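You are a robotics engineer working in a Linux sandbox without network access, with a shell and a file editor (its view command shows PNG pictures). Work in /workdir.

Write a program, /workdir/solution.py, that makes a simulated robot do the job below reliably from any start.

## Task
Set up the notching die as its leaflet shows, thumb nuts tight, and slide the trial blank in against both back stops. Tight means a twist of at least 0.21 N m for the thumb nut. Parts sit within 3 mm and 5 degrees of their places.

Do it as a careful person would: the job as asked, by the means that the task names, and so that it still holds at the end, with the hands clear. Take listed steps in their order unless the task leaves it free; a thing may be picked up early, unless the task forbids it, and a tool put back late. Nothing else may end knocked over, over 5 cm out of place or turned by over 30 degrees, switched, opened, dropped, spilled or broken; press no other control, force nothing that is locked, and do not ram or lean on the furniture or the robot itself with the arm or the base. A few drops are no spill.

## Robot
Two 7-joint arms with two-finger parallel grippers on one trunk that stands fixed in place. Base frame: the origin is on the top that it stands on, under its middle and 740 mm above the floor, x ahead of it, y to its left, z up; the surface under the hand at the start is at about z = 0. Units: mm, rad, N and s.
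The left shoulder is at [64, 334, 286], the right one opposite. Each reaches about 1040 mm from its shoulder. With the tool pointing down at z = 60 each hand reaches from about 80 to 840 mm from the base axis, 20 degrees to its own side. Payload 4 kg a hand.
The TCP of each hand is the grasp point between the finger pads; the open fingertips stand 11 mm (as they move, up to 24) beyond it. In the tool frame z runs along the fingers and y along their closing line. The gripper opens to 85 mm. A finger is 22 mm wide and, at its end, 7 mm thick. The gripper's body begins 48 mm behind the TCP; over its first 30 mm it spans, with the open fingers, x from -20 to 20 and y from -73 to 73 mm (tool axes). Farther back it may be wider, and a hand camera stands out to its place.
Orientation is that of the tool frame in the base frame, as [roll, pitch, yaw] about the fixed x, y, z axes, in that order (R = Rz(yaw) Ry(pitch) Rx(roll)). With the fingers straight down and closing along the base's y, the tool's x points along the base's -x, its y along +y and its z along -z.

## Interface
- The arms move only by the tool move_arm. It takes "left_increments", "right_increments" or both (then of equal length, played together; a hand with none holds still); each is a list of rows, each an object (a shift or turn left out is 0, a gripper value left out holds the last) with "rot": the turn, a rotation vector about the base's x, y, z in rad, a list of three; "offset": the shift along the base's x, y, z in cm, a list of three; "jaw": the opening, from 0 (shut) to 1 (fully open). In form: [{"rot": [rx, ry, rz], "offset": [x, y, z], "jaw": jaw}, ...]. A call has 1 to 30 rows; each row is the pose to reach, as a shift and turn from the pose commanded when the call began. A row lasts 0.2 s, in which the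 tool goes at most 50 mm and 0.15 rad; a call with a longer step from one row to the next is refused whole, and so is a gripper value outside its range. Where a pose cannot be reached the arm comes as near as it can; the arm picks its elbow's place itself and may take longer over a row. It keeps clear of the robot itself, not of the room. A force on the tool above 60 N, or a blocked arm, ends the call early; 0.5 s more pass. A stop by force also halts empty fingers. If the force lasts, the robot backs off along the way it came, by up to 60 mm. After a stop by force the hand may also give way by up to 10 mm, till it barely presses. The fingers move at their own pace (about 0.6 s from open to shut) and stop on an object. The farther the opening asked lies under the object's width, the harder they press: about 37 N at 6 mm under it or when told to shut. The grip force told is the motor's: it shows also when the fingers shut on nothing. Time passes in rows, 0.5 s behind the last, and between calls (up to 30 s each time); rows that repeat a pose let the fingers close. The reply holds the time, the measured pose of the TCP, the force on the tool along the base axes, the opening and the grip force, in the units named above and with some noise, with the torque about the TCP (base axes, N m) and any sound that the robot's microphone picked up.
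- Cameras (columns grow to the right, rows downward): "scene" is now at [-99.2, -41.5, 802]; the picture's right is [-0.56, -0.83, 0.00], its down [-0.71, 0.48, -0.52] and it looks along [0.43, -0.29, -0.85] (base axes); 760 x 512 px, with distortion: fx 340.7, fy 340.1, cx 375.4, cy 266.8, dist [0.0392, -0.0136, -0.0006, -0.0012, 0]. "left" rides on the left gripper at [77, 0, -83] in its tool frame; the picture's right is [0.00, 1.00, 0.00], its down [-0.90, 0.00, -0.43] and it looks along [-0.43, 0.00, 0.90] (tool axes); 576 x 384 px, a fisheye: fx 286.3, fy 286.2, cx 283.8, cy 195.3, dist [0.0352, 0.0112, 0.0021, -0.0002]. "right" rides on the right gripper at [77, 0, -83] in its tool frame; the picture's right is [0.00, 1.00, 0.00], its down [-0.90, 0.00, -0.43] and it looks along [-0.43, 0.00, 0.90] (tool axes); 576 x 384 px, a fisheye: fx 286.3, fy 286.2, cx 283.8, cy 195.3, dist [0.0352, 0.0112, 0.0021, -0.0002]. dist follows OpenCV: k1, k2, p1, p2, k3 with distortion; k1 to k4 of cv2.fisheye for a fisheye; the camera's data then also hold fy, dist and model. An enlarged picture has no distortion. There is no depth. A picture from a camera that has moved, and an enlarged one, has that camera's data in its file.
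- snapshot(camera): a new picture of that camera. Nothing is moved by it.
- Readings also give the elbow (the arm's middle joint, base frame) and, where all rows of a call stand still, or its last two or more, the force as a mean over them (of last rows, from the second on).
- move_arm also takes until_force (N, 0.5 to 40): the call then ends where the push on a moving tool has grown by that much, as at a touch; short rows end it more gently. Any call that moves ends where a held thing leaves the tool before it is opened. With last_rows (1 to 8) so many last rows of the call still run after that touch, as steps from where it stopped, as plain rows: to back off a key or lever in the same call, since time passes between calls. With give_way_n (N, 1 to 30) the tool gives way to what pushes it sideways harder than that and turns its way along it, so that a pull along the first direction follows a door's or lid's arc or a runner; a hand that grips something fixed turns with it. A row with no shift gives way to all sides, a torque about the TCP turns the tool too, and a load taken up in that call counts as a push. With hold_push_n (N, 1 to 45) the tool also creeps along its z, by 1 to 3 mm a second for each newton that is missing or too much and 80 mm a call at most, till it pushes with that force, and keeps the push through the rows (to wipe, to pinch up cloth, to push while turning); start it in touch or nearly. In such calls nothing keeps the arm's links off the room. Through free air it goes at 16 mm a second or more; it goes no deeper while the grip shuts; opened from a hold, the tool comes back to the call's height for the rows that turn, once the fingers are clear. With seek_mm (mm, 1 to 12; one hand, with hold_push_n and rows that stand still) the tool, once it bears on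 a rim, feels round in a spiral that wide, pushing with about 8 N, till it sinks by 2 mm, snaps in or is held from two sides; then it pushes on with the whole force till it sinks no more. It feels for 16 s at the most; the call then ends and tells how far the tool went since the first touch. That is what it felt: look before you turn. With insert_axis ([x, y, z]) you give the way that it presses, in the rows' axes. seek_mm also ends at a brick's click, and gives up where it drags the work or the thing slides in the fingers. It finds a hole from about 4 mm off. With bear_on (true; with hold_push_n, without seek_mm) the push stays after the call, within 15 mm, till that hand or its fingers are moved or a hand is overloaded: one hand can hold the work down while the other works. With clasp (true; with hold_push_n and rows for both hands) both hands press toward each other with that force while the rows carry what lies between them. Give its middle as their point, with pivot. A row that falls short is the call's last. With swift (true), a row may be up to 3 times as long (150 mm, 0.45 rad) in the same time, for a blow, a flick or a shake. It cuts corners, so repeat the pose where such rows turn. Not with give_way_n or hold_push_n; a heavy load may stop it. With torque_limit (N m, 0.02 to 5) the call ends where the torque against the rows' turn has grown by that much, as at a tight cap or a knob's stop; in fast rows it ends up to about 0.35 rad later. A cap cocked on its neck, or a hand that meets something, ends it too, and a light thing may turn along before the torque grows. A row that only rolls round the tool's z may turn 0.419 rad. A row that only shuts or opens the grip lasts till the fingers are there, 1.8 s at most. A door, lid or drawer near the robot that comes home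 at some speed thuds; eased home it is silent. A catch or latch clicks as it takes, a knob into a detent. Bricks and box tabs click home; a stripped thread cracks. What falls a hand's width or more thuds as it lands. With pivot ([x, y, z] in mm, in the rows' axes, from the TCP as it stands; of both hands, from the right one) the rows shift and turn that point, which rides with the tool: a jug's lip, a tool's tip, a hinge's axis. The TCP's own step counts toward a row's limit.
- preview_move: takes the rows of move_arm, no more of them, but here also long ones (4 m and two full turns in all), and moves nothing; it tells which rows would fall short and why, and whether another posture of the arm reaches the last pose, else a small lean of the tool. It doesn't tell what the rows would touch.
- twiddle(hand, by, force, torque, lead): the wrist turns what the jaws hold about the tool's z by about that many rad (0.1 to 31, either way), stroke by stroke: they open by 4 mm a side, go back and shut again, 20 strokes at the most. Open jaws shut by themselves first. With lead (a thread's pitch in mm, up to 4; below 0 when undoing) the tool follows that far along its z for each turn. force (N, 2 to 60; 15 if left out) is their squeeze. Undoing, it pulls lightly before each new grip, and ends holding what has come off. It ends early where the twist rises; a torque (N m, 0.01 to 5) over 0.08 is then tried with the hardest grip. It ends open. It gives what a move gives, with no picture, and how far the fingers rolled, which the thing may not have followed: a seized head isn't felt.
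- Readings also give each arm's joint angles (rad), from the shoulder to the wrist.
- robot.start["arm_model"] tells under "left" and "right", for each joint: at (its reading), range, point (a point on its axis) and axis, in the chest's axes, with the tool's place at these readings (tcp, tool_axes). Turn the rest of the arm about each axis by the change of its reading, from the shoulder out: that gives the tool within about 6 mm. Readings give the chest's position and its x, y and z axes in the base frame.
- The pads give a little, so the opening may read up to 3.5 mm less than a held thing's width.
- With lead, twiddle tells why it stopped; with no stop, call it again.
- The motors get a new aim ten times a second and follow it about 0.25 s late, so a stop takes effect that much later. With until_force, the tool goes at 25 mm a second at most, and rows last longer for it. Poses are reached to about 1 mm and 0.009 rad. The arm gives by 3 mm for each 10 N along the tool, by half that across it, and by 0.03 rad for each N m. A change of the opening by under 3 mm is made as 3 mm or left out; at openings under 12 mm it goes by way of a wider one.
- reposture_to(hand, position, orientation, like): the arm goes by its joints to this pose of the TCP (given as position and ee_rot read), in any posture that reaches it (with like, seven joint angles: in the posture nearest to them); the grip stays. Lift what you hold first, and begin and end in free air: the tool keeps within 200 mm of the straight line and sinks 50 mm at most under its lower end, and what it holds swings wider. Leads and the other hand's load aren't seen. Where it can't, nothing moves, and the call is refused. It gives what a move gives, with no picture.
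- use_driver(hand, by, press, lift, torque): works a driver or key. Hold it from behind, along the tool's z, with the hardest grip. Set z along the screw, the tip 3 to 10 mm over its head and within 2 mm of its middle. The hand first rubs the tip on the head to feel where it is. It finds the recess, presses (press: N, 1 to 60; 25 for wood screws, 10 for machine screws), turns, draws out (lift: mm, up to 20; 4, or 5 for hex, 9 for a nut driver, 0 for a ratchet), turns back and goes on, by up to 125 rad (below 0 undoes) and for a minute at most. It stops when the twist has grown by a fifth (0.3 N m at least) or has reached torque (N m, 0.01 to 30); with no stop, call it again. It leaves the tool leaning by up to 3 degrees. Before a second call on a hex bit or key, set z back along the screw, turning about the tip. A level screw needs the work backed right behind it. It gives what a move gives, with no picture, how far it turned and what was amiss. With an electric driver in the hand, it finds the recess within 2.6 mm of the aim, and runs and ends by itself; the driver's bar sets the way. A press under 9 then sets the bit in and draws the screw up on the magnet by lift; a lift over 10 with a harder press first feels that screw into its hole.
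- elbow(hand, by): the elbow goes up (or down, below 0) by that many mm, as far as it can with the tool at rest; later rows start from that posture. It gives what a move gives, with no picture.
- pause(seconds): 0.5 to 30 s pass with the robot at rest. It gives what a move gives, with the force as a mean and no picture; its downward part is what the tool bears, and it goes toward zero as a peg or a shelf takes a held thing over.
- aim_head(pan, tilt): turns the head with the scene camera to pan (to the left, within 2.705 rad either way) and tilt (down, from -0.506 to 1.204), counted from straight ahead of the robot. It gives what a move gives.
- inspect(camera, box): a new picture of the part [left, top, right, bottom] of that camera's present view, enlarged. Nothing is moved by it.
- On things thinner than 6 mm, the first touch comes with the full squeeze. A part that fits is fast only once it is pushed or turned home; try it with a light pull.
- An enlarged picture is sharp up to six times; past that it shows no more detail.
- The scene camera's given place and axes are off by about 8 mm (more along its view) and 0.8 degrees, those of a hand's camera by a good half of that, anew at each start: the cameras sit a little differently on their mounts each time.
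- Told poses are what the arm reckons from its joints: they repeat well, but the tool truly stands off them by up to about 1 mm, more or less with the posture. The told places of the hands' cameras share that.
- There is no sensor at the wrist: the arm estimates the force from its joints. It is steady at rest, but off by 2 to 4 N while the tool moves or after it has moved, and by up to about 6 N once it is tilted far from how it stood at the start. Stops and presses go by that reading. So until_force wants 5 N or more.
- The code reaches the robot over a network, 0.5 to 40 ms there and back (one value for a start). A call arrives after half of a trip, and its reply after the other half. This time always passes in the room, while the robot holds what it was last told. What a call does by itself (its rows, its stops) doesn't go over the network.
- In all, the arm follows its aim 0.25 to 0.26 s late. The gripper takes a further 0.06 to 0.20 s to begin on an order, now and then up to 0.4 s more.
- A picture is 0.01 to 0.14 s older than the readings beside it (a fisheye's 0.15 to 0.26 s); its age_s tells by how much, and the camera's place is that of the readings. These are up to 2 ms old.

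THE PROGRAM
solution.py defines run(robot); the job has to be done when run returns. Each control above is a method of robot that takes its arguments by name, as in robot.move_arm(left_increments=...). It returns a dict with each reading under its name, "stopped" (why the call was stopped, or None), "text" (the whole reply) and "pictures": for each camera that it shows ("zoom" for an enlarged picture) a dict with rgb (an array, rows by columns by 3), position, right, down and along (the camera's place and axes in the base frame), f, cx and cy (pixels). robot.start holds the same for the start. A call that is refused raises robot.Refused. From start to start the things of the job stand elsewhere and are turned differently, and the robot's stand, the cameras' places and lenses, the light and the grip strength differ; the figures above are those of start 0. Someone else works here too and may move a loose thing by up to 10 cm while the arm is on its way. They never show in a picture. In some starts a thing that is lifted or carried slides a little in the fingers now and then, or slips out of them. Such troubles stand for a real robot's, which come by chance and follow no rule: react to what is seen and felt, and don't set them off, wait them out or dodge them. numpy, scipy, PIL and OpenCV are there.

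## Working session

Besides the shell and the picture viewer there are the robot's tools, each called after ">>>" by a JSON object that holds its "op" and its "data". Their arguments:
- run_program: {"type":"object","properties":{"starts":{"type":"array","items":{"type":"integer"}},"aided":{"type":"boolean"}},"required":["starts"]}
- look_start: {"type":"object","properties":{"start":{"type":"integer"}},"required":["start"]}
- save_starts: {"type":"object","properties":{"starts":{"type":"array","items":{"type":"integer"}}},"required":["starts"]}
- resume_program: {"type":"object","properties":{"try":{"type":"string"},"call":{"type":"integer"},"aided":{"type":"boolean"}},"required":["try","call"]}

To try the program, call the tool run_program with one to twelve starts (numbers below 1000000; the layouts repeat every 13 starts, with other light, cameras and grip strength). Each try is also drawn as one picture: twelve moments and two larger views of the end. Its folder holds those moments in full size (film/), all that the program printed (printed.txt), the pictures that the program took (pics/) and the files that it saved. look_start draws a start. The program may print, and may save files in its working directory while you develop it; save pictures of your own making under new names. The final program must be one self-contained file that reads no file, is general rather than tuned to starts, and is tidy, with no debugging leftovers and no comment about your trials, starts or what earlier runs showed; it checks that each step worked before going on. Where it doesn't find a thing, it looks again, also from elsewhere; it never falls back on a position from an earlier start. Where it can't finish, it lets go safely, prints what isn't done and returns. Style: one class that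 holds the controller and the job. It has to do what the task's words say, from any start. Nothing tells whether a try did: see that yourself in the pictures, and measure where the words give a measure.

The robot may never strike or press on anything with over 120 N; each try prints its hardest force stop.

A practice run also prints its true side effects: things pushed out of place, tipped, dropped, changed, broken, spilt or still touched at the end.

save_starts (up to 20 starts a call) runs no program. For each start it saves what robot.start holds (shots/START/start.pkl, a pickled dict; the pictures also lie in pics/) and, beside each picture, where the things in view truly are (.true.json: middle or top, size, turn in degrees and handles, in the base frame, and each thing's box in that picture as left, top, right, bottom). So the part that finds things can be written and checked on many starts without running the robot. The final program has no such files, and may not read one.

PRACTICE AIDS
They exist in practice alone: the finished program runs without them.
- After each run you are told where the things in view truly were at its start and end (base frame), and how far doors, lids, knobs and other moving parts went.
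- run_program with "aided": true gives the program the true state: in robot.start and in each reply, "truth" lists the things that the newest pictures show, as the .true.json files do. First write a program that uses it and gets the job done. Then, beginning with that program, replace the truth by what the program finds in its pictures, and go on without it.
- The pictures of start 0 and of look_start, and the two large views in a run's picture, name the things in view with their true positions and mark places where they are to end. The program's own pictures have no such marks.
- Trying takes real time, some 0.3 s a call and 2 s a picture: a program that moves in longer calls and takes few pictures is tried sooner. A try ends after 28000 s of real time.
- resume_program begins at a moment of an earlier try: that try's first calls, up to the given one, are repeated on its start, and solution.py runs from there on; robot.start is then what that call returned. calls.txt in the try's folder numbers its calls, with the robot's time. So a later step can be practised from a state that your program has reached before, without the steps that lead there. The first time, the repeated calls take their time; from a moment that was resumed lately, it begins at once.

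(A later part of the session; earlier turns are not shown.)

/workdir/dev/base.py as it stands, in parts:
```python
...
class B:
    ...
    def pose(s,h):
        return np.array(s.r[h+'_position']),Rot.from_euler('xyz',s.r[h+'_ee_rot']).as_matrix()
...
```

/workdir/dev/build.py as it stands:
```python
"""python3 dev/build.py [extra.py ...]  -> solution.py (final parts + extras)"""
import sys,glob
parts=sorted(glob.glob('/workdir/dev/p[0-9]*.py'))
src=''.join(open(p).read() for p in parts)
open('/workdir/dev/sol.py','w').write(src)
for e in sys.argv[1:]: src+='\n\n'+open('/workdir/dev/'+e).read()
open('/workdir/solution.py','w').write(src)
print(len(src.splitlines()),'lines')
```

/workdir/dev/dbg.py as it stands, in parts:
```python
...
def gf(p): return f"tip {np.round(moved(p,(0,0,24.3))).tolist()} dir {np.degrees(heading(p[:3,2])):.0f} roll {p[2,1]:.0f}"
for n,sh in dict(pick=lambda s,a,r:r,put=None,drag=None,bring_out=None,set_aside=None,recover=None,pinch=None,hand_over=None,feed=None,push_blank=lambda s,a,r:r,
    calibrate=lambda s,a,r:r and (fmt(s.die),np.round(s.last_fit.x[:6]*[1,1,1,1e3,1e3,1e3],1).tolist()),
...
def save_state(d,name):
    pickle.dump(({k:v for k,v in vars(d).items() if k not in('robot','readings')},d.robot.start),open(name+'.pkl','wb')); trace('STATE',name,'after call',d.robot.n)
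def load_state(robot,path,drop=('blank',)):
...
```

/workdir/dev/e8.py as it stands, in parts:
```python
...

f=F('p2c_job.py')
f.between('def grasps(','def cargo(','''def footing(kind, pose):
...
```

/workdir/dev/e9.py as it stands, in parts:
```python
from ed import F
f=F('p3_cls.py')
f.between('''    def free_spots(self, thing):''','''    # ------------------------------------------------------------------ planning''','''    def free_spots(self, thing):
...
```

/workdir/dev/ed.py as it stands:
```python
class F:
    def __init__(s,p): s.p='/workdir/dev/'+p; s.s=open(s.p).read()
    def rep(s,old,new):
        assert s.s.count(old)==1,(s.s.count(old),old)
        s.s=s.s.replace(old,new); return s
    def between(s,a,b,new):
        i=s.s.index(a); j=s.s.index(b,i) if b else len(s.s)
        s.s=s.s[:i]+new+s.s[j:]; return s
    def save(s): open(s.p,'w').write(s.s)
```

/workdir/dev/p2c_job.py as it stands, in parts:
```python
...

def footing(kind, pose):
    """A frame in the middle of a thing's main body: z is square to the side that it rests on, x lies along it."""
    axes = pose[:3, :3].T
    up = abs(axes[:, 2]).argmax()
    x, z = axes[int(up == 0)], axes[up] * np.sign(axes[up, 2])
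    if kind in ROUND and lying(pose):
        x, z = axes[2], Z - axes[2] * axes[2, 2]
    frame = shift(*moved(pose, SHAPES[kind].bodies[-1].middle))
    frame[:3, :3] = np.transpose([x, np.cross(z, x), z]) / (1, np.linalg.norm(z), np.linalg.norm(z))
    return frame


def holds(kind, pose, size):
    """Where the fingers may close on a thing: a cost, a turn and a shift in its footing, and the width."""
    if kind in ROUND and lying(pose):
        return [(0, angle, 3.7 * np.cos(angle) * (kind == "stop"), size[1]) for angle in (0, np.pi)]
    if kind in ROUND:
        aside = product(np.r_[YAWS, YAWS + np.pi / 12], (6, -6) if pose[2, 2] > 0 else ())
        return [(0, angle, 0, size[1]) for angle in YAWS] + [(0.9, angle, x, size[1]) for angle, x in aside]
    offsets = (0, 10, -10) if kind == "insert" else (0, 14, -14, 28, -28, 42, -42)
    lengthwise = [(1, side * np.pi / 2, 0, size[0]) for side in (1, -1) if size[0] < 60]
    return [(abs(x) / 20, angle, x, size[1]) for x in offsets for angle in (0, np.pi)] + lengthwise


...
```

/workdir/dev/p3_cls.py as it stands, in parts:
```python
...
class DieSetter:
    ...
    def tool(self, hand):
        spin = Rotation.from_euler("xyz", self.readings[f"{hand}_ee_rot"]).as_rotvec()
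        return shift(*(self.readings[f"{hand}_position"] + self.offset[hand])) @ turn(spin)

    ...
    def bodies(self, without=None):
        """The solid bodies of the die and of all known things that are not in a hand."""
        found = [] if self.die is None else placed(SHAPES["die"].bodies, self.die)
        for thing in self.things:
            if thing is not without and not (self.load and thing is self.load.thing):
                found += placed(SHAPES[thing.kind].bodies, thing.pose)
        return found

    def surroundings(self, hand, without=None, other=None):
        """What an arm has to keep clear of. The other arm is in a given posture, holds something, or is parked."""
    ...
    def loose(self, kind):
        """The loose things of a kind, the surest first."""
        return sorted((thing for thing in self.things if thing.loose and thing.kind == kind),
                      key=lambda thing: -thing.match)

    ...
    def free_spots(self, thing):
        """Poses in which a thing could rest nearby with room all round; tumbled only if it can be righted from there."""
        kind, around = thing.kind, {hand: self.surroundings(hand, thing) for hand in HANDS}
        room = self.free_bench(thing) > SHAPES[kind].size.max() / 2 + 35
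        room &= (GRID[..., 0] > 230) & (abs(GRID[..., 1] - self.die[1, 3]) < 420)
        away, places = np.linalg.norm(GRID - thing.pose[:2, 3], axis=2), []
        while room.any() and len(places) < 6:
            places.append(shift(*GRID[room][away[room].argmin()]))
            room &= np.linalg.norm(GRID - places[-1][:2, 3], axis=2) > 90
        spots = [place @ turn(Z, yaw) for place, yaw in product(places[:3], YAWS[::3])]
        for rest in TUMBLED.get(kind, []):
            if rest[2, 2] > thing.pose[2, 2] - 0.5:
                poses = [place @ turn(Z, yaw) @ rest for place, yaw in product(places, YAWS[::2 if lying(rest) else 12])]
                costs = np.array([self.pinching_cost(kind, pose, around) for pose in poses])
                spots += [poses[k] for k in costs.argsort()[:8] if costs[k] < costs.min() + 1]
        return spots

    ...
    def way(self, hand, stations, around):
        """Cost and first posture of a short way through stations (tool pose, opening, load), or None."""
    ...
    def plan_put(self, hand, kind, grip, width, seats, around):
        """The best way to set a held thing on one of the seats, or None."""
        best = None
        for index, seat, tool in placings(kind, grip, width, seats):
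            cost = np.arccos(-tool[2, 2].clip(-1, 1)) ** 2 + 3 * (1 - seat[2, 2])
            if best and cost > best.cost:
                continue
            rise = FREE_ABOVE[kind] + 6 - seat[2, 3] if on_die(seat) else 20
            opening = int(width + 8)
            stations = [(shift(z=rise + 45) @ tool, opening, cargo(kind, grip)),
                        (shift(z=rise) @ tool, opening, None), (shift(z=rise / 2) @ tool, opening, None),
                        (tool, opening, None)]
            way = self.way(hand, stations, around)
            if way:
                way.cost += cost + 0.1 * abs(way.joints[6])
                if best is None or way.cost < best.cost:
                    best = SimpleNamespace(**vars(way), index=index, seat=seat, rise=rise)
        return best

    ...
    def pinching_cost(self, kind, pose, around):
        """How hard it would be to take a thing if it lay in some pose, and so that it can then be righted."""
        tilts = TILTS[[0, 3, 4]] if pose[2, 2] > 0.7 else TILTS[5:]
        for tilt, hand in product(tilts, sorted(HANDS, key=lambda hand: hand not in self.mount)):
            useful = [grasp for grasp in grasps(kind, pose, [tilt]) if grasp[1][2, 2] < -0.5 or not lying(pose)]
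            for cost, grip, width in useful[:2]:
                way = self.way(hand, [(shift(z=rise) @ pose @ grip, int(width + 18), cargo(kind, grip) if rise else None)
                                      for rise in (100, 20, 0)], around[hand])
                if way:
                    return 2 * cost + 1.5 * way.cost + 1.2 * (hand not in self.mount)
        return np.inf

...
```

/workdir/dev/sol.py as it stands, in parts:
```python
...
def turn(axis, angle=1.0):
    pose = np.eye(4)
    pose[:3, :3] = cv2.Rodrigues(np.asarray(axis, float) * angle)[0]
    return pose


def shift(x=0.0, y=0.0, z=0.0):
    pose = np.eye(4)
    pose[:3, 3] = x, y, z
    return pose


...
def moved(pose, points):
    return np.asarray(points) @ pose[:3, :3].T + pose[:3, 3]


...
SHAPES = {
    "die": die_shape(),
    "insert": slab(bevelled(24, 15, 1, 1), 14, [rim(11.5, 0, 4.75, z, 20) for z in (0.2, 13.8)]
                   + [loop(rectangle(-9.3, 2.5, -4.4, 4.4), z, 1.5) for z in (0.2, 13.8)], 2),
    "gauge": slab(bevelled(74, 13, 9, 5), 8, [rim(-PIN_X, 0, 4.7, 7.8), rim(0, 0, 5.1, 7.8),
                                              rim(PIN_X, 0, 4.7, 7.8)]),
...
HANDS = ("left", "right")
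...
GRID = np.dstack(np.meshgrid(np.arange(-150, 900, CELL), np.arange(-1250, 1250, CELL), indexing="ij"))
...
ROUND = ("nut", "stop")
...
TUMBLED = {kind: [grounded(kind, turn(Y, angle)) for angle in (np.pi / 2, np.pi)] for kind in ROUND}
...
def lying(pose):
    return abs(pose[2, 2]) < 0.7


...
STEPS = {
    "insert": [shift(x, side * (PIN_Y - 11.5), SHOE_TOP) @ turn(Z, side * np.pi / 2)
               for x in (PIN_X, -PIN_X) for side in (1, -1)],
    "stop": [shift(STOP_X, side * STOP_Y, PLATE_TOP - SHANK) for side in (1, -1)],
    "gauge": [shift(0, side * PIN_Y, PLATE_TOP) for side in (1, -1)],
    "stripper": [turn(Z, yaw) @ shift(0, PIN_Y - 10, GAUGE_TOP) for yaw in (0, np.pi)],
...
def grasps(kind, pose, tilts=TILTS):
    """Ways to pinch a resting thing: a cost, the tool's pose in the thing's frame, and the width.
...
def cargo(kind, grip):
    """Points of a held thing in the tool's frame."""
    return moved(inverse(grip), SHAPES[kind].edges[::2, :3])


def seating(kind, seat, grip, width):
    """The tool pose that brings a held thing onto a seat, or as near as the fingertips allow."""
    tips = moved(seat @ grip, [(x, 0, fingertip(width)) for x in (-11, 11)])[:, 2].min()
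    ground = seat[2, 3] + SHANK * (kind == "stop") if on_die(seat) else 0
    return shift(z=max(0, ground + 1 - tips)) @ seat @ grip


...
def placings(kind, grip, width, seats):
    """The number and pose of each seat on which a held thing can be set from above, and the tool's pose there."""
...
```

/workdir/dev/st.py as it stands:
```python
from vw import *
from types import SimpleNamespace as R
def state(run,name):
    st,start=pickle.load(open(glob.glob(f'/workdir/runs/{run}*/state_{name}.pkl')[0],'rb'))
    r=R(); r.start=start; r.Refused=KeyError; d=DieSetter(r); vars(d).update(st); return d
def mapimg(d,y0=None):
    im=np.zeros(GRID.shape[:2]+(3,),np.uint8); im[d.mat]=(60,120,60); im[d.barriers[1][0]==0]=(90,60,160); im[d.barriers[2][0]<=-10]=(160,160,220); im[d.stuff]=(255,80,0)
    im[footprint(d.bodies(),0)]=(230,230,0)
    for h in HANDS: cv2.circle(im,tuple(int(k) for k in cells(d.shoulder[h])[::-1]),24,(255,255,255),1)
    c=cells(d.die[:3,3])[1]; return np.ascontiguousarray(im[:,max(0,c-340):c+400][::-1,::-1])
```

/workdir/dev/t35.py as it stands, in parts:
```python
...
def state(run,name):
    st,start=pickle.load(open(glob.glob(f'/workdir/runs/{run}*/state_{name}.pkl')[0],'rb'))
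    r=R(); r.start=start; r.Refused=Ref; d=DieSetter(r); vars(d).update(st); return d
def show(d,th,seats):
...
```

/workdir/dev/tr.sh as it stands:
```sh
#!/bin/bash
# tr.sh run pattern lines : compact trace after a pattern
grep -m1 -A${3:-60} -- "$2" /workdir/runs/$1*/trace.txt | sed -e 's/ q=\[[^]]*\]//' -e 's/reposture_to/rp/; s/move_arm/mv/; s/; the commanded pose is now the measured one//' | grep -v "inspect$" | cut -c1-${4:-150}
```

```bash
cd /workdir/dev && cat > e10.py <<'F'
from ed import F
f=F('p2c_job.py')
f.between('''def footing(kind, pose):''','''    if kind in ROUND:
        aside =''','''def footing(kind, pose):
    """A frame in the middle of a thing's main body: z is square to the side that it rests on, x lies along it."""
    axes, middle = pose[:3, :3].T, SHAPES[kind].bodies[-1].middle
    up = abs(axes[:, 2]).argmax()
    x, z = axes[int(up == 0)], axes[up] * np.sign(axes[up, 2])
    if kind in ROUND and lying(pose):
        x, z, middle = axes[2], Z - axes[2] * axes[2, 2], SHAPES[kind].middle
    frame = shift(*moved(pose, middle))
    frame[:3, :3] = np.transpose([x, np.cross(z, x), z]) / (1, np.linalg.norm(z), np.linalg.norm(z))
    return frame


def holds(kind, pose, size):
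    """Where the fingers may close on a thing: a cost, a turn and a shift in its footing, and the width."""
    if kind in ROUND and lying(pose):
        head = 10 if kind == "stop" else 2.5
        return ([(0, angle, head * np.cos(angle), size[1]) for angle in (0, np.pi)]
                + [(1, side * np.pi / 2, 0, SHAPES[kind].size[2]) for side in (1, -1)])
''')
f.save()
f=F('p3_cls.py')
f.rep("** 2 + 3 * (1 - seat[2, 2])","** 2 + 6 * (1 - seat[2, 2])")
f.save()
F
python3 e10.py && python3 build.py && timeout 570 python3 t35.py
```

```text
2126 lines
tumbled
nut [223.5, 120.5, 13.6] yaw 17.2 tilt 90.0 ('aside', 'right', 11.6, 'gap', 1.8, 'tilt', 28, 'out', 14, 35) [479.0, -110.7, 13.6] yaw 120.0 tilt 90.0 4 s
nut [479.0, -110.7, 13.6] yaw 120.0 tilt 90.0 ('seat', 'right', 2.6, 'gap', 13.9, 'tilt', 40, 'out', 0, 45)  1 s

nut [237.2, 114.4, 13.6] yaw 114.6 tilt 90.0 None  3 s
   drag ('left', 5.1, [[-22.0, -38.0, 0.0], [-38.0, -96.0, 0.0]]) 15 s
nut [199.7, 18.3, 13.6] yaw 114.6 tilt 90.0 ('aside', 'right', 8.1, 'gap', 3.5, 'tilt', 15, 'out', 0, 45) [344.0, -192.0, 13.6] yaw 0.0 tilt 90.0 5 s
nut [344.0, -192.0, 13.6] yaw 0.0 tilt 90.0 ('seat', 'right', 2.1, 'gap', 13.9, 'tilt', 40, 'out', 0, 45)  1 s

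nut [233.1, 123.5, 15.0] yaw -162.8 tilt 180.0 ('aside', 'right', 13.2, 'gap', 6.8, 'tilt', 15, 'out', 14, 45) [234.0, -102.0, 15.0] yaw 90.0 tilt 180.0 11 s
nut [234.0, -102.0, 15.0] yaw 90.0 tilt 180.0 ('aside', 'right', 8.6, 'gap', 17.2, 'tilt', 40, 'out', 0, 45) [479.0, -110.7, 13.6] yaw 30.0 tilt 90.0 19 s
nut [479.0, -110.7, 13.6] yaw 30.0 tilt 90.0 ('seat', 'right', 2.6, 'gap', 13.9, 'tilt', 40, 'out', 0, 45)  1 s

nut [233.1, 123.5, 15.0] yaw -65.4 tilt 180.0 ('aside', 'right', 12.9, 'gap', 1.6, 'tilt', 50, 'out', 30, 45) [479.0, -110.7, 13.6] yaw -150.0 tilt 90.0 10 s
nut [479.0, -110.7, 13.6] yaw -150.0 tilt 90.0 ('seat', 'right', 2.6, 'gap', 13.9, 'tilt', 40, 'out', 0, 45)  1 s

stop [223.1, 12.5, 7.0] yaw 17.2 tilt 90.0 ('aside', 'right', 14.3, 'gap', 1.2, 'tilt', 40, 'out', 14, 37) [448.4, -4.0, 7.0] yaw 150.0 tilt 90.0 4 s
stop [448.4, -4.0, 7.0] yaw 150.0 tilt 90.0 ('seat', 'right', 4.6, 'gap', 15.1, 'tilt', 40, 'out', 0, 31)  2 s

stop [251.5, -0.3, 7.0] yaw 114.6 tilt 90.0 ('aside', 'right', 10.4, 'gap', 3.7, 'tilt', 28, 'out', 14, 47) [364.4, -212.0, 7.0] yaw -150.0 tilt 90.0 4 s
stop [364.4, -212.0, 7.0] yaw -150.0 tilt 90.0 ('seat', 'right', 3.9, 'gap', 9.5, 'tilt', 40, 'out', 0, 31)  2 s

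stop [242.9, 18.6, 29.0] yaw -162.8 tilt 180.0 ('aside', 'right', 10.4, 'gap', 4.5, 'tilt', 50, 'out', 14, 32) [466.8, -202.0, 7.0] yaw 90.0 tilt 90.0 17 s
stop [466.8, -202.0, 7.0] yaw 90.0 tilt 90.0 ('seat', 'left', 5.3, 'gap', 17.5, 'tilt', 40, 'out', 0, 32)  1 s

stop [242.9, 18.6, 29.0] yaw -65.4 tilt 180.0 ('aside', 'right', 10.3, 'gap', 4.0, 'tilt', 50, 'out', 14, 32) [466.8, -202.0, 7.0] yaw -63.4 tilt 90.0 16 s
stop [466.8, -202.0, 7.0] yaw -63.4 tilt 90.0 ('seat', 'left', 5.3, 'gap', 17.5, 'tilt', 40, 'out', 0, 32)  1 s

insert [184.8, -89.7, 15.0] yaw 17.2 tilt 90.0 ('aside', 'left', 6.1, 'gap', 32.0, 'tilt', 0, 'out', 0, 32) [370.1, -212.5, 15.0] yaw -60.0 tilt 90.0 12 s
insert [370.1, -212.5, 15.0] yaw -60.0 tilt 90.0 ('aside', 'left', 6.2, 'gap', 25.6, 'tilt', 0, 'out', 0, 32) [374.1, -214.5, 15.0] yaw -60.0 tilt 90.0 12 s
insert [374.1, -214.5, 15.0] yaw -60.0 tilt 90.0 ('aside', 'left', 6.2, 'gap', 27.0, 'tilt', 0, 'out', 0, 32) [378.1, -216.5, 15.0] yaw -60.0 tilt 90.0 11 s
insert [378.1, -216.5, 15.0] yaw -60.0 tilt 90.0 ('aside', 'left', 6.2, 'gap', 29.8, 'tilt', 0, 'out', 0, 32) [384.1, -218.5, 15.0] yaw -60.0 tilt 90.0 12 s

insert [180.5, -99.3, 15.0] yaw 114.6 tilt 90.0 ('seat', 'left', 5.6, 'gap', 13.3, 'tilt', 50, 'out', 0, 66)  0 s
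```

```bash
cd /workdir/dev && cat > t36.py <<'F'
from t35 import *
d=state('016_start134','insert'); th=d.loose('insert')[0]
th.pose=shift(370,-212)@turn(Z,np.radians(-60))@TUMBLED['insert'][0]
around={h:d.surroundings(h,th) for h in HANDS}
print(d.pinching_cost('insert',th.pose,around),d.active,d.mount.keys())
sp=d.free_spots(th)[:12]
for cost,grip,width in grasps('insert',th.pose):
    if grip[2,2]<-0.5:
        print(round(cost,2),width,grip[:3,3].round(1),grip[:3,2].round(2),len(list(placings('insert',grip,width,sp))),[bool(d.way(h,[(th.pose@grip,int(width+8),None),(th.pose@grip,int(width),None)],around[h])) for h in HANDS],
           [(seating('insert',s,grip,width)-s@grip)[2,3] for s in sp[:1]])
F
python3 t36.py
```

```text
4.2817986036957345 left dict_keys(['left'])
1.97 48.0 [-0.  10.1 23.9] [ 0.   -0.77 -0.64] 12 [True, False] [np.float64(0.0)]
1.97 48.0 [ 0.  10.1 23.9] [-0.   -0.77 -0.64] 12 [True, False] [np.float64(0.0)]
2.52 48.0 [-0.   8.9 25.1] [ 0.   -0.64 -0.77] 12 [False, False] [np.float64(0.0)]
2.52 48.0 [ 0.   8.9 25.1] [-0.   -0.64 -0.77] 12 [False, False] [np.float64(0.0)]
```

```bash
cd /workdir/dev && cat > e11.py <<'F'
from ed import F
f=F('p3_cls.py')
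f.rep('''                way = self.way(hand, [(shift(z=rise) @ pose @ grip, int(width + 18), cargo(kind, grip) if rise else None)
                                      for rise in (100, 20, 0)], around[hand])
''','''                lifted, opening = shift(z=30) @ pose @ grip, int(width + 18)
                stations = [(tool, opening, cargo(kind, grip)) for tool in (lifted @ shift(z=-85), lifted)]
                way = self.way(hand, stations + [(pose @ grip, opening, None)], around[hand])
''')
f.rep('''        away, places =''','''        for tool in thing.failed:
            room &= np.linalg.norm(GRID - tool[:2, 3], axis=2) > 60
        away, places =''')
f.save()
F
python3 e11.py && python3 build.py && cat > t36.py <<'F'
from t35 import *
d=state('016_start134','insert'); th=d.loose('insert')[0]; kind='insert'
seats=[d.die@s for s in STEPS[kind]]
for yaw in (0.3,3.5,5):
    th.pose=shift(185,-90)@turn(Z,yaw)@TUMBLED['insert'][0]; th.failed=[]
    for k in range(4):
        s=show(d,th,seats)
        if s is False or s is None: break
        th.failed.append(th.pose); th.pose=s
F
python3 t36.py
```

```text
2129 lines
insert [182.9, -83.3, 15.0] yaw 17.2 tilt 90.0 ('aside', 'left', 6.1, 'gap', 31.1, 'tilt', 0, 'out', 0, 32) [460.1, -206.5, 15.0] yaw -60.0 tilt 90.0 12 s
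insert [460.1, -206.5, 15.0] yaw -60.0 tilt 90.0 ('seat', 'left', 6.7, 'gap', 3.8, 'tilt', 50, 'out', 0, 66)  0 s
insert [187.5, -96.6, 15.0] yaw -159.5 tilt 90.0 ('aside', 'left', 6.1, 'gap', 31.1, 'tilt', 0, 'out', 0, 32) [357.9, -219.5, 15.0] yaw 120.0 tilt 90.0 12 s
insert [357.9, -219.5, 15.0] yaw 120.0 tilt 90.0 ('aside', 'left', 3.5, 'gap', 15.5, 'tilt', 40, 'out', 0, 66) [362.0, -222.0, 0.0] yaw 0.0 tilt 0.0 12 s
insert [362.0, -222.0, 0.0] yaw 0.0 tilt 0.0 ('seat', 'left', 1.4, 'gap', 31.4, 'tilt', 0, 'out', 0, 48)  3 s
insert [191.7, -88.0, 15.0] yaw -73.5 tilt 90.0 ('aside', 'left', 6.2, 'gap', 44.9, 'tilt', 0, 'out', 0, 32) [460.1, -206.5, 15.0] yaw -60.0 tilt 90.0 12 s
insert [460.1, -206.5, 15.0] yaw -60.0 tilt 90.0 ('seat', 'left', 6.7, 'gap', 3.8, 'tilt', 50, 'out', 0, 66)  0 s
```

```bash
cd /workdir/dev && sed -i "s/if k not in('robot','readings')/if k not in('robot','readings','mishaps')/" dbg.py && sed -i "s/for n,sh in dict(pick=lambda s,a,r:r,/for n,sh in dict(seek=lambda s,a,r:[fmt(t.pose) for t in s.loose(a[0])],see_held_blank=lambda s,a,r:(fmt(r),gf(s.load.grip)),pick=lambda s,a,r:r,/" dbg.py && python3 build.py dbg.py && python3 -c "import sys; sys.path.insert(0,'/workdir'); import ast; ast.parse(open('/workdir/solution.py').read())"
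```

```text
2197 lines
```

>>> {"op": "run_program", "data": {"starts": [156,157,159,161,167,168]}}

```text
start 156: the program ran to its end; ended at 1094 s after 401 calls; force stops 0; side effects: none; picture: runs/022_start156/film.png
truly, at the start (base frame, mm): die insert middle [57.0, -241.0, 7.0], turned -126.0 degrees; die insert middle [145.0, -406.0, 7.0], turned 179.0 degrees; die insert middle [198.0, -974.0, 7.0], turned 176.0 degrees; die insert middle [437.0, -870.0, 7.0], turned -43.0 degrees; back stop middle [285.0, -801.0, 15.0], turned 131.0 degrees; side gauge middle [554.0, -100.0, 4.0], turned 147.0 degrees; stripper bar middle [520.0, -261.0, 5.0], turned -90.0 degrees; back stop middle [467.0, -963.0, 15.0], turned -61.0 degrees; side gauge middle [160.0, -742.0, 4.0], turned -83.0 degrees; stripper bar middle [351.0, -764.0, 5.0], turned 0.0 degrees; trial blank middle [322.0, -246.0, 40.0], turned -115.0 degrees; thumb nut middle [169.0, -623.0, 8.0], turned 99.0 degrees; thumb nut middle [452.0, -697.0, 8.0], turned -48.0 degrees; hairpin strap middle [439.0, -45.0, 6.0], turned -90.0 degrees; hairpin strap middle [371.0, -45.0, 6.0], turned -90.0 degrees; clamp washer middle [301.0, -72.0, 15.0], turned -90.0 degrees
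truly, at the end (base frame, mm): die insert middle [274.0, -435.0, 57.0], turned 90.0 degrees; die insert middle [388.0, -435.0, 57.0], turned 90.0 degrees; die insert middle [388.0, -625.0, 57.0], turned -90.0 degrees; die insert middle [274.0, -625.0, 57.0], turned -91.0 degrees; back stop middle [399.0, -570.0, 66.0], turned 11.0 degrees; side gauge middle [331.0, -637.0, 68.0], turned 90.0 degrees; stripper bar middle [331.0, -627.0, 77.0], turned -90.0 degrees; back stop middle [399.0, -490.0, 66.0], turned -33.0 degrees; side gauge middle [331.0, -424.0, 68.0], turned -90.0 degrees; stripper bar middle [332.0, -433.0, 77.0], turned 90.0 degrees; trial blank middle [332.0, -531.0, 65.0], turned 90.0 degrees; thumb nut middle [331.0, -637.0, 89.0], turned 10.0 degrees; thumb nut middle [331.0, -423.0, 89.0], turned 73.0 degrees; piercing die middle [256.0, 495.0, 15.0], turned -90.0 degrees
The die is set up and the blank is in.

start 157: the program ran to its end; ended at 1338 s after 407 calls; force stops 0; side effects: none; picture: runs/022_start157/film.png
truly, at the start (base frame, mm): die insert middle [159.0, 205.0, 7.0], turned -98.0 degrees; die insert middle [292.0, 548.0, 7.0], turned 17.0 degrees; die insert middle [442.0, -167.0, 7.0], turned 43.0 degrees; die insert middle [430.0, 4.0, 7.0], turned 39.0 degrees; back stop middle [173.0, -43.0, 15.0], turned 85.0 degrees; side gauge middle [565.0, 535.0, 4.0], turned 167.0 degrees; stripper bar middle [423.0, 421.0, 5.0], turned 32.0 degrees; back stop middle [149.0, -210.0, 15.0], turned -100.0 degrees; side gauge middle [89.0, -142.0, 4.0], turned 74.0 degrees; stripper bar middle [182.0, 56.0, 5.0], turned 25.0 degrees; trial blank middle [253.0, 426.0, 40.0], turned -98.0 degrees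; thumb nut middle [329.0, -45.0, 8.0], turned 106.0 degrees; thumb nut middle [276.0, -72.0, 8.0], turned 81.0 degrees; blank stand middle [268.0, 424.0, 20.0], turned -98.0 degrees; die leaflet middle [603.0, 150.0, 133.0], turned -87.0 degrees; stop holder middle [291.0, -165.0, 9.0], turned -90.0 degrees
truly, at the end (base frame, mm): die insert middle [274.0, 75.0, 57.0], turned -90.0 degrees; die insert middle [388.0, 75.0, 57.0], turned -91.0 degrees; die insert middle [388.0, 265.0, 57.0], turned 90.0 degrees; die insert middle [274.0, 265.0, 57.0], turned 90.0 degrees; back stop middle [399.0, 130.0, 66.0], turned 168.0 degrees; side gauge middle [331.0, 64.0, 68.0], turned 90.0 degrees; stripper bar middle [331.0, 74.0, 77.0], turned -90.0 degrees; back stop middle [399.0, 210.0, 66.0], turned -76.0 degrees; side gauge middle [331.0, 277.0, 68.0], turned 90.0 degrees; stripper bar middle [331.0, 267.0, 77.0], turned 90.0 degrees; trial blank middle [332.0, 170.0, 65.0], turned -90.0 degrees; thumb nut middle [331.0, 64.0, 89.0], turned 102.0 degrees; thumb nut middle [331.0, 277.0, 89.0], turned 113.0 degrees; folded work shirt middle [250.0, -602.0, 29.0], turned -89.0 degrees; clamp nut middle [236.0, 685.0, 9.0], turned 90.0 degrees; clamp nut middle [236.0, 625.0, 9.0], turned 90.0 degrees
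The die is set up and the blank is in.

start 159: the program ran to its end; ended at 2259 s after 502 calls; force stops 0; side effects: none; picture: runs/022_start159/film.png
truly, at the start (base frame, mm): die insert middle [121.0, -219.0, 7.0], turned -142.0 degrees; die insert middle [152.0, -376.0, 7.0], turned -33.0 degrees; die insert middle [116.0, -483.0, 7.0], turned 138.0 degrees; die insert middle [64.0, -762.0, 7.0], turned 167.0 degrees; back stop middle [282.0, -820.0, 15.0], turned -77.0 degrees; side gauge middle [538.0, -235.0, 4.0], turned 155.0 degrees; stripper bar middle [407.0, -341.0, 5.0], turned 162.0 degrees; back stop middle [283.0, -873.0, 15.0], turned -78.0 degrees; side gauge middle [431.0, -746.0, 4.0], turned -168.0 degrees; stripper bar middle [353.0, -843.0, 5.0], turned -1.0 degrees; trial blank middle [275.0, -300.0, 40.0], turned -75.0 degrees; thumb nut middle [189.0, -742.0, 8.0], turned 58.0 degrees; thumb nut middle [135.0, -825.0, 8.0], turned 120.0 degrees; clamping leaflet middle [547.0, 170.0, 133.0], turned -90.0 degrees; hairpin strap middle [389.0, -95.0, 6.0], turned -90.0 degrees; hairpin strap middle [321.0, -95.0, 6.0], turned -90.0 degrees
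truly, at the end (base frame, mm): die insert middle [338.0, -675.0, 57.0], turned -90.0 degrees; die insert middle [224.0, -675.0, 57.0], turned -90.0 degrees; die insert middle [224.0, -485.0, 57.0], turned 90.0 degrees; die insert middle [338.0, -485.0, 57.0], turned 90.0 degrees; back stop middle [349.0, -620.0, 66.0], turned -44.0 degrees; side gauge middle [281.0, -687.0, 68.0], turned 90.0 degrees; stripper bar middle [280.0, -483.0, 77.0], turned 90.0 degrees; back stop middle [349.0, -540.0, 66.0], turned -139.0 degrees; side gauge middle [281.0, -473.0, 68.0], turned -90.0 degrees; stripper bar middle [281.0, -677.0, 77.0], turned -90.0 degrees; trial blank middle [282.0, -580.0, 65.0], turned -90.0 degrees; thumb nut middle [281.0, -687.0, 89.0], turned 76.0 degrees; thumb nut middle [281.0, -473.0, 89.0], turned -118.0 degrees; piercing die middle [206.0, 445.0, 15.0], turned -90.0 degrees
Trying again, since the nut does not come tight.
The die is set up and the blank is in.

start 161: the program ran to its end; ended at 1136 s after 406 calls; force stops 0; side effects: none; picture: runs/022_start161/film.png
truly, at the start (base frame, mm): die insert middle [214.0, -504.0, 7.0], turned 0.0 degrees; die insert middle [403.0, -148.0, 7.0], turned 4.0 degrees; die insert middle [194.0, -429.0, 7.0], turned -161.0 degrees; die insert middle [186.0, -639.0, 7.0], turned 142.0 degrees; back stop middle [212.0, -742.0, 15.0], turned -39.0 degrees; side gauge middle [636.0, -250.0, 4.0], turned 36.0 degrees; stripper bar middle [197.0, -306.0, 5.0], turned 92.0 degrees; back stop middle [104.0, -900.0, 15.0], turned -130.0 degrees; side gauge middle [461.0, -870.0, 4.0], turned -105.0 degrees; stripper bar middle [73.0, -753.0, 5.0], turned 69.0 degrees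; trial blank middle [341.0, -251.0, 40.0], turned -95.0 degrees; thumb nut middle [272.0, -704.0, 8.0], turned 75.0 degrees; thumb nut middle [256.0, -767.0, 8.0], turned 71.0 degrees; hairpin strap middle [439.0, -45.0, 6.0], turned -90.0 degrees; hairpin strap middle [371.0, -45.0, 6.0], turned -90.0 degrees; clamp washer middle [301.0, -72.0, 15.0], turned -90.0 degrees
truly, at the end (base frame, mm): die insert middle [274.0, -625.0, 57.0], turned -90.0 degrees; die insert middle [389.0, -625.0, 57.0], turned -90.0 degrees; die insert middle [274.0, -435.0, 57.0], turned 90.0 degrees; die insert middle [388.0, -435.0, 57.0], turned 90.0 degrees; back stop middle [399.0, -489.0, 66.0], turned 19.0 degrees; side gauge middle [332.0, -424.0, 68.0], turned -90.0 degrees; stripper bar middle [331.0, -626.0, 77.0], turned -90.0 degrees; back stop middle [399.0, -570.0, 66.0], turned -43.0 degrees; side gauge middle [331.0, -636.0, 68.0], turned -90.0 degrees; stripper bar middle [332.0, -433.0, 77.0], turned 90.0 degrees; trial blank middle [332.0, -530.0, 65.0], turned 90.0 degrees; thumb nut middle [331.0, -636.0, 89.0], turned 69.0 degrees; thumb nut middle [331.0, -423.0, 89.0], turned 110.0 degrees; piercing die middle [256.0, 495.0, 15.0], turned -90.0 degrees
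The die is set up and the blank is in.

start 167: the program ran to its end; ended at 1538 s after 524 calls; force stops 1, the hardest at 60 N; side effects: none; picture: runs/022_start167/film.png
truly, at the start (base frame, mm): die insert middle [460.0, -267.0, 7.0], turned 138.0 degrees; die insert middle [232.0, -48.0, 7.0], turned -6.0 degrees; die insert middle [216.0, -355.0, 7.0], turned -134.0 degrees; die insert middle [195.0, -646.0, 7.0], turned 43.0 degrees; back stop middle [225.0, -777.0, 20.0], turned -59.0 degrees; side gauge middle [598.0, -141.0, 4.0], turned 54.0 degrees; stripper bar middle [362.0, -142.0, 5.0], turned -3.0 degrees; back stop middle [316.0, -873.0, 15.0], turned 104.0 degrees; side gauge middle [421.0, -814.0, 4.0], turned 6.0 degrees; stripper bar middle [448.0, -475.0, 5.0], turned 17.0 degrees; trial blank middle [223.0, -192.0, 40.0], turned -126.0 degrees; thumb nut middle [357.0, -707.0, 8.0], turned 104.0 degrees; thumb nut middle [421.0, -600.0, 8.0], turned 101.0 degrees; hairpin strap middle [439.0, 55.0, 6.0], turned -90.0 degrees; hairpin strap middle [371.0, 55.0, 6.0], turned -90.0 degrees; stop holder middle [237.0, -796.0, 9.0], turned -59.0 degrees
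truly, at the end (base frame, mm): die insert middle [388.0, -335.0, 57.0], turned 90.0 degrees; die insert middle [274.0, -525.0, 57.0], turned -90.0 degrees; die insert middle [274.0, -335.0, 57.0], turned 90.0 degrees; die insert middle [388.0, -525.0, 57.0], turned -90.0 degrees; back stop middle [398.0, -390.0, 66.0], turned 60.0 degrees; side gauge middle [331.0, -323.0, 68.0], turned -90.0 degrees; stripper bar middle [331.0, -526.0, 77.0], turned -90.0 degrees; back stop middle [399.0, -470.0, 66.0], turned 134.0 degrees; side gauge middle [331.0, -537.0, 68.0], turned 90.0 degrees; stripper bar middle [331.0, -333.0, 77.0], turned 90.0 degrees; trial blank middle [161.0, -580.0, 0.0], turned -80.0 degrees; thumb nut middle [331.0, -537.0, 89.0], turned 73.0 degrees; thumb nut middle [331.0, -323.0, 89.0], turned 122.0 degrees; stop holder middle [236.0, -795.0, 9.0], turned -59.0 degrees
Trying again, since the blank slipped.
Trying again, since no hand can pinch the blank.
Trying again, since no hand can pinch the blank.
Trying again, since no hand can pinch the blank.
Trying again, since no hand can pinch the blank.
Trying again, since no hand can pinch the blank.
Trying again, since no hand can pinch the blank.
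Stopped, since no hand can pinch the blank. Not done: sliding the blank in.

start 168: the program ran to its end; ended at 1535 s after 535 calls; force stops 0; side effects: none; picture: runs/022_start168/film.png
truly, at the start (base frame, mm): die insert middle [214.0, 189.0, 7.0], turned -19.0 degrees; die insert middle [119.0, 228.0, 7.0], turned -177.0 degrees; die insert middle [212.0, 71.0, 7.0], turned 111.0 degrees; die insert middle [265.0, -255.0, 7.0], turned 18.0 degrees; back stop middle [172.0, -141.0, 20.0], turned -107.0 degrees; side gauge middle [469.0, 462.0, 4.0], turned -143.0 degrees; stripper bar middle [327.0, 412.0, 5.0], turned -13.0 degrees; back stop middle [447.0, -199.0, 15.0], turned 41.0 degrees; side gauge middle [378.0, -246.0, 4.0], turned 171.0 degrees; stripper bar middle [303.0, -47.0, 5.0], turned 90.0 degrees; trial blank middle [202.0, 452.0, 40.0], turned -77.0 degrees; thumb nut middle [432.0, -48.0, 8.0], turned -137.0 degrees; thumb nut middle [407.0, -135.0, 8.0], turned 166.0 degrees; die leaflet middle [621.0, 97.0, 133.0], turned -90.0 degrees; blank stand middle [217.0, 456.0, 20.0], turned -77.0 degrees; stop holder middle [166.0, -162.0, 9.0], turned -107.0 degrees
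truly, at the end (base frame, mm): die insert middle [274.0, 265.0, 57.0], turned 90.0 degrees; die insert middle [388.0, 265.0, 57.0], turned 90.0 degrees; die insert middle [388.0, 75.0, 57.0], turned -90.0 degrees; die insert middle [274.0, 75.0, 57.0], turned -90.0 degrees; back stop middle [398.0, 210.0, 66.0], turned -73.0 degrees; side gauge middle [331.0, 277.0, 68.0], turned 90.0 degrees; stripper bar middle [331.0, 74.0, 77.0], turned -90.0 degrees; back stop middle [399.0, 130.0, 66.0], turned 72.0 degrees; side gauge middle [331.0, 63.0, 68.0], turned -90.0 degrees; stripper bar middle [331.0, 267.0, 77.0], turned 90.0 degrees; trial blank middle [141.0, 173.0, 0.0], turned -95.0 degrees; thumb nut middle [331.0, 277.0, 89.0], turned -104.0 degrees; thumb nut middle [331.0, 64.0, 89.0], turned 131.0 degrees; folded work shirt middle [250.0, -602.0, 29.0], turned -89.0 degrees; clamp nut middle [236.0, 685.0, 9.0], turned 90.0 degrees; clamp nut middle [236.0, 625.0, 9.0], turned 90.0 degrees
Trying again, since the stop slipped.
Trying again, since the blank does not go in under the strippers.
Trying again, since the blank slipped.
Trying again, since no hand can pinch the blank.
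Trying again, since no hand can pinch the blank.
Trying again, since no hand can pinch the blank.
Trying again, since no hand can pinch the blank.
Trying again, since no hand can pinch the blank.
Stopped, since no hand can pinch the blank. Not done: sliding the blank in.
```

```bash
cd /workdir/dev; grep -n "60 N\|force" ../runs/022_start167/trace.txt | grep -v "push on\|touch" | cut -c1-260 | head; ./tr.sh 022_start167 "STATE state_blank" 75 170
```

```text
179:#118 t=262.1 move_arm l n=6 p=[217.7, -356.2, 37.7] F=[-0.3, 1.4, 1.4] o=0.0 q=[1.35, 1.24, 0.03, 0.58, -0.04, 1.32, -2.65] stopped in row 6 (left hand): the force on the tool changed by as much as was asked; the commanded pose now lies on the row's line, 
444:#281 t=645.9 move_arm r n=7 p=[458.9, -471.9, 33.6] F=[-0.4, 0.9, -0.8] o=30.0 q=[-0.33, 0.68, 0.02, 1.93, -0.02, 0.53, -2.47] stopped in row 7 (right hand): the force on the tool changed by as much as was asked; the commanded pose now lies on the row's li
445:#282 t=648.1 move_arm r n=21 p=[461.1, -474.0, 33.8] F=[-0.4, -0.4, -0.2] o=30.3 q=[-0.34, 0.68, 0.02, 1.92, -0.03, 0.55, -2.45] stopped in row 9 (right hand): the force on the tool passed its limit at 60 N (the readings are from after the stop); the comma
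459:#290 t=669.4 move_arm r n=7 p=[460.6, -472.2, 33.5] F=[-0.3, 2.0, 0.6] o=30.3 q=[-0.35, 0.68, -0.0, 1.92, 0.0, 0.54, -2.49] stopped in row 7 (right hand): the force on the tool changed by as much as was asked; the commanded pose now lies on the row's line,
STATE state_blank after call 437
>> see_blank
>> find blank
<< find [([224.0, -193.0, 40.0], 1.0)]
#438 t=1303.1 rp r n=0 p=[223.8, -193.7, 267.0] F=[2.0, 1.5, -1.3] o=41.1   
#439 t=1304.0 mv r n=2 p=[223.7, -193.4, 267.2] F=[2.2, 1.6, -1.6] o=85.1   
  view 108 right eye [ 260. -260.  349.]
#441 t=1312.6 rp r n=0 p=[224.1, -192.2, 267.0] F=[1.9, 0.4, -1.6] o=85.1   
#442 t=1313.6 mv r n=2 p=[223.2, -192.8, 268.2] F=[2.9, 0.5, -2.4] o=85.1   
  view 109 right eye [ 263. -129.  350.]
<< see_blank [223.0, -192.0, 40.2] yaw -35.8 tilt 0.0
>> pinch blank [223.0, -192.0, 40.2] yaw -35.8 tilt 0.0
>> plan_pinch blank [223.0, -192.0, 40.2] yaw -35.8 tilt 0.0
<< plan_pinch ('right', 'tip [-29.0, -79.0, 0.0] dir 23 roll 1', 5.03)
#444 t=1347.1 rp r n=0 p=[46.8, -119.2, 341.4] F=[1.5, -0.2, -0.9] o=85.1   
#445 t=1350.5 rp r n=0 p=[-98.1, -227.5, 416.2] F=[-0.2, 1.6, -1.4] o=85.1   
#446 t=1353.0 rp r n=0 p=[-63.8, -185.5, 220.3] F=[0.4, -0.2, -1.4] o=85.1   
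#447 t=1355.5 rp r n=0 p=[81.2, -221.7, 124.6] F=[0.4, -0.4, 2.0] o=85.1   
#448 t=1356.4 mv r n=2 p=[81.2, -221.6, 125.8] F=[-0.5, 0.7, 1.5] o=58.5   
  view 110 right eye [  20. -130.  140.]
#450 t=1358.6 mv r n=8 p=[81.7, -221.2, 64.3] F=[-1.2, 0.0, 1.2] o=58.5   
  view 111 right eye [  21. -130.   79.]
#452 t=1361.6 mv r n=12 p=[131.7, -233.5, 65.1] F=[-1.5, -0.1, -0.9] o=58.5   
#453 t=1363.2 mv r n=1 p=[131.3, -233.3, 65.6] F=[-0.2, -0.5, -0.4] o=0.7   
#454 t=1365.7 mv r n=10 p=[131.6, -233.1, 124.0] F=[0.1, 1.6, -2.4] o=0.7   
>> feed 
#455 t=1368.8 rp r n=0 p=[-38.6, -176.5, 200.6] F=[0.5, -0.9, -2.8] o=0.7   
#456 t=1371.3 rp r n=0 p=[-93.7, -221.0, 416.3] F=[-0.5, -0.3, -2.3] o=0.7   
#457 t=1374.9 rp r n=0 p=[64.7, -100.0, 410.0] F=[-1.1, 1.5, -3.5] o=0.7   
#458 t=1378.4 rp r n=0 p=[303.8, -196.0, 407.0] F=[-0.9, 1.9, -3.9] o=0.7   
#459 t=1382.0 rp r n=0 p=[333.0, -512.4, 404.6] F=[1.7, 2.5, -2.7] o=0.7   
#460 t=1386.7 rp r n=0 p=[6.0, -707.6, 403.9] F=[1.4, -0.7, -3.4] o=0.7   
#461 t=1389.2 rp r n=0 p=[131.7, -556.1, 398.6] F=[-0.7, -0.2, -1.4] o=0.0 stopped (right hand): the held thing left the tool  thud, thud
<< FAIL feed the blank slipped
>> recover
#462 pause
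>> see_blank
>> find blank
#463 t=1398.6 rp r n=0 p=[99.6, -530.3, 284.9] F=[0.3, 0.3, -0.6] o=0.0   
#464 t=1406.3 rp r n=0 p=[51.0, -474.2, 207.0] F=[0.8, -0.1, -1.1] o=0.0   
#465 t=1407.3 mv r n=2 p=[51.9, -474.8, 206.3] F=[1.6, -0.2, -2.8] o=85.1   
  view 112 right eye [  69. -478.  316.]
#467 t=1413.5 rp r n=0 p=[84.3, -517.0, 215.8] F=[0.1, 1.9, -1.5] o=85.1   
#468 t=1418.6 rp r n=0 p=[186.3, -552.1, 234.0] F=[-0.6, 0.5, -3.0] o=85.1   
#469 t=1419.5 mv r n=2 p=[186.5, -552.2, 235.0] F=[-0.4, 0.4, -1.0] o=85.1   
  view 113 right eye [ 184. -649.  291.]
#471 t=1431.1 rp r n=0 p=[321.1, -474.7, 206.6] F=[0.4, -0.5, -1.5] o=85.1   
#472 t=1432.0 mv r n=2 p=[321.0, -474.8, 206.6] F=[0.4, -0.5, -1.5] o=85.1   
  view 114 right eye [ 305. -474.  317.]
>> seek blank 
<< seek ['[161.5, -581.0, 0.2] yaw 9.6 tilt 0.2']
<< find [([161.0, -581.0, 0.0], 1.0)]
#474 t=1440.3 rp r n=0 p=[160.3, -580.0, 227.2] F=[1.4, -3.0, -2.1] o=85.1   
#475 t=1441.2 mv r n=2 p=[160.4, -580.1, 227.1] F=[1.4, -2.1, -2.5] o=85.1   
  view 115 right eye [  96. -541.  309.]
#477 t=1449.6 rp r n=0 p=[160.9, -581.1, 227.3] F=[0.7, 0.3, -1.2] o=85.1   
#478 t=1450.5 mv r n=2 p=[160.9, -581.1, 227.3] F=[0.5, 0.6, -1.1] o=85.1   
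  view 116 right eye [ 159. -657.  309.]
<< see_blank [161.1, -580.9, 0.2] yaw 9.6 tilt 0.2
>> pinch blank [161.1, -580.9, 0.2] yaw 9.6 tilt 0.2
>> plan_pinch blank [161.1, -580.9, 0.2] yaw 9.6 tilt 0.2
<< FAIL plan_pinch no hand can pinch the blank
<< FAIL pinch no hand can pinch the blank
>> recover
#480 pause
>> see_blank
>> find blank
```

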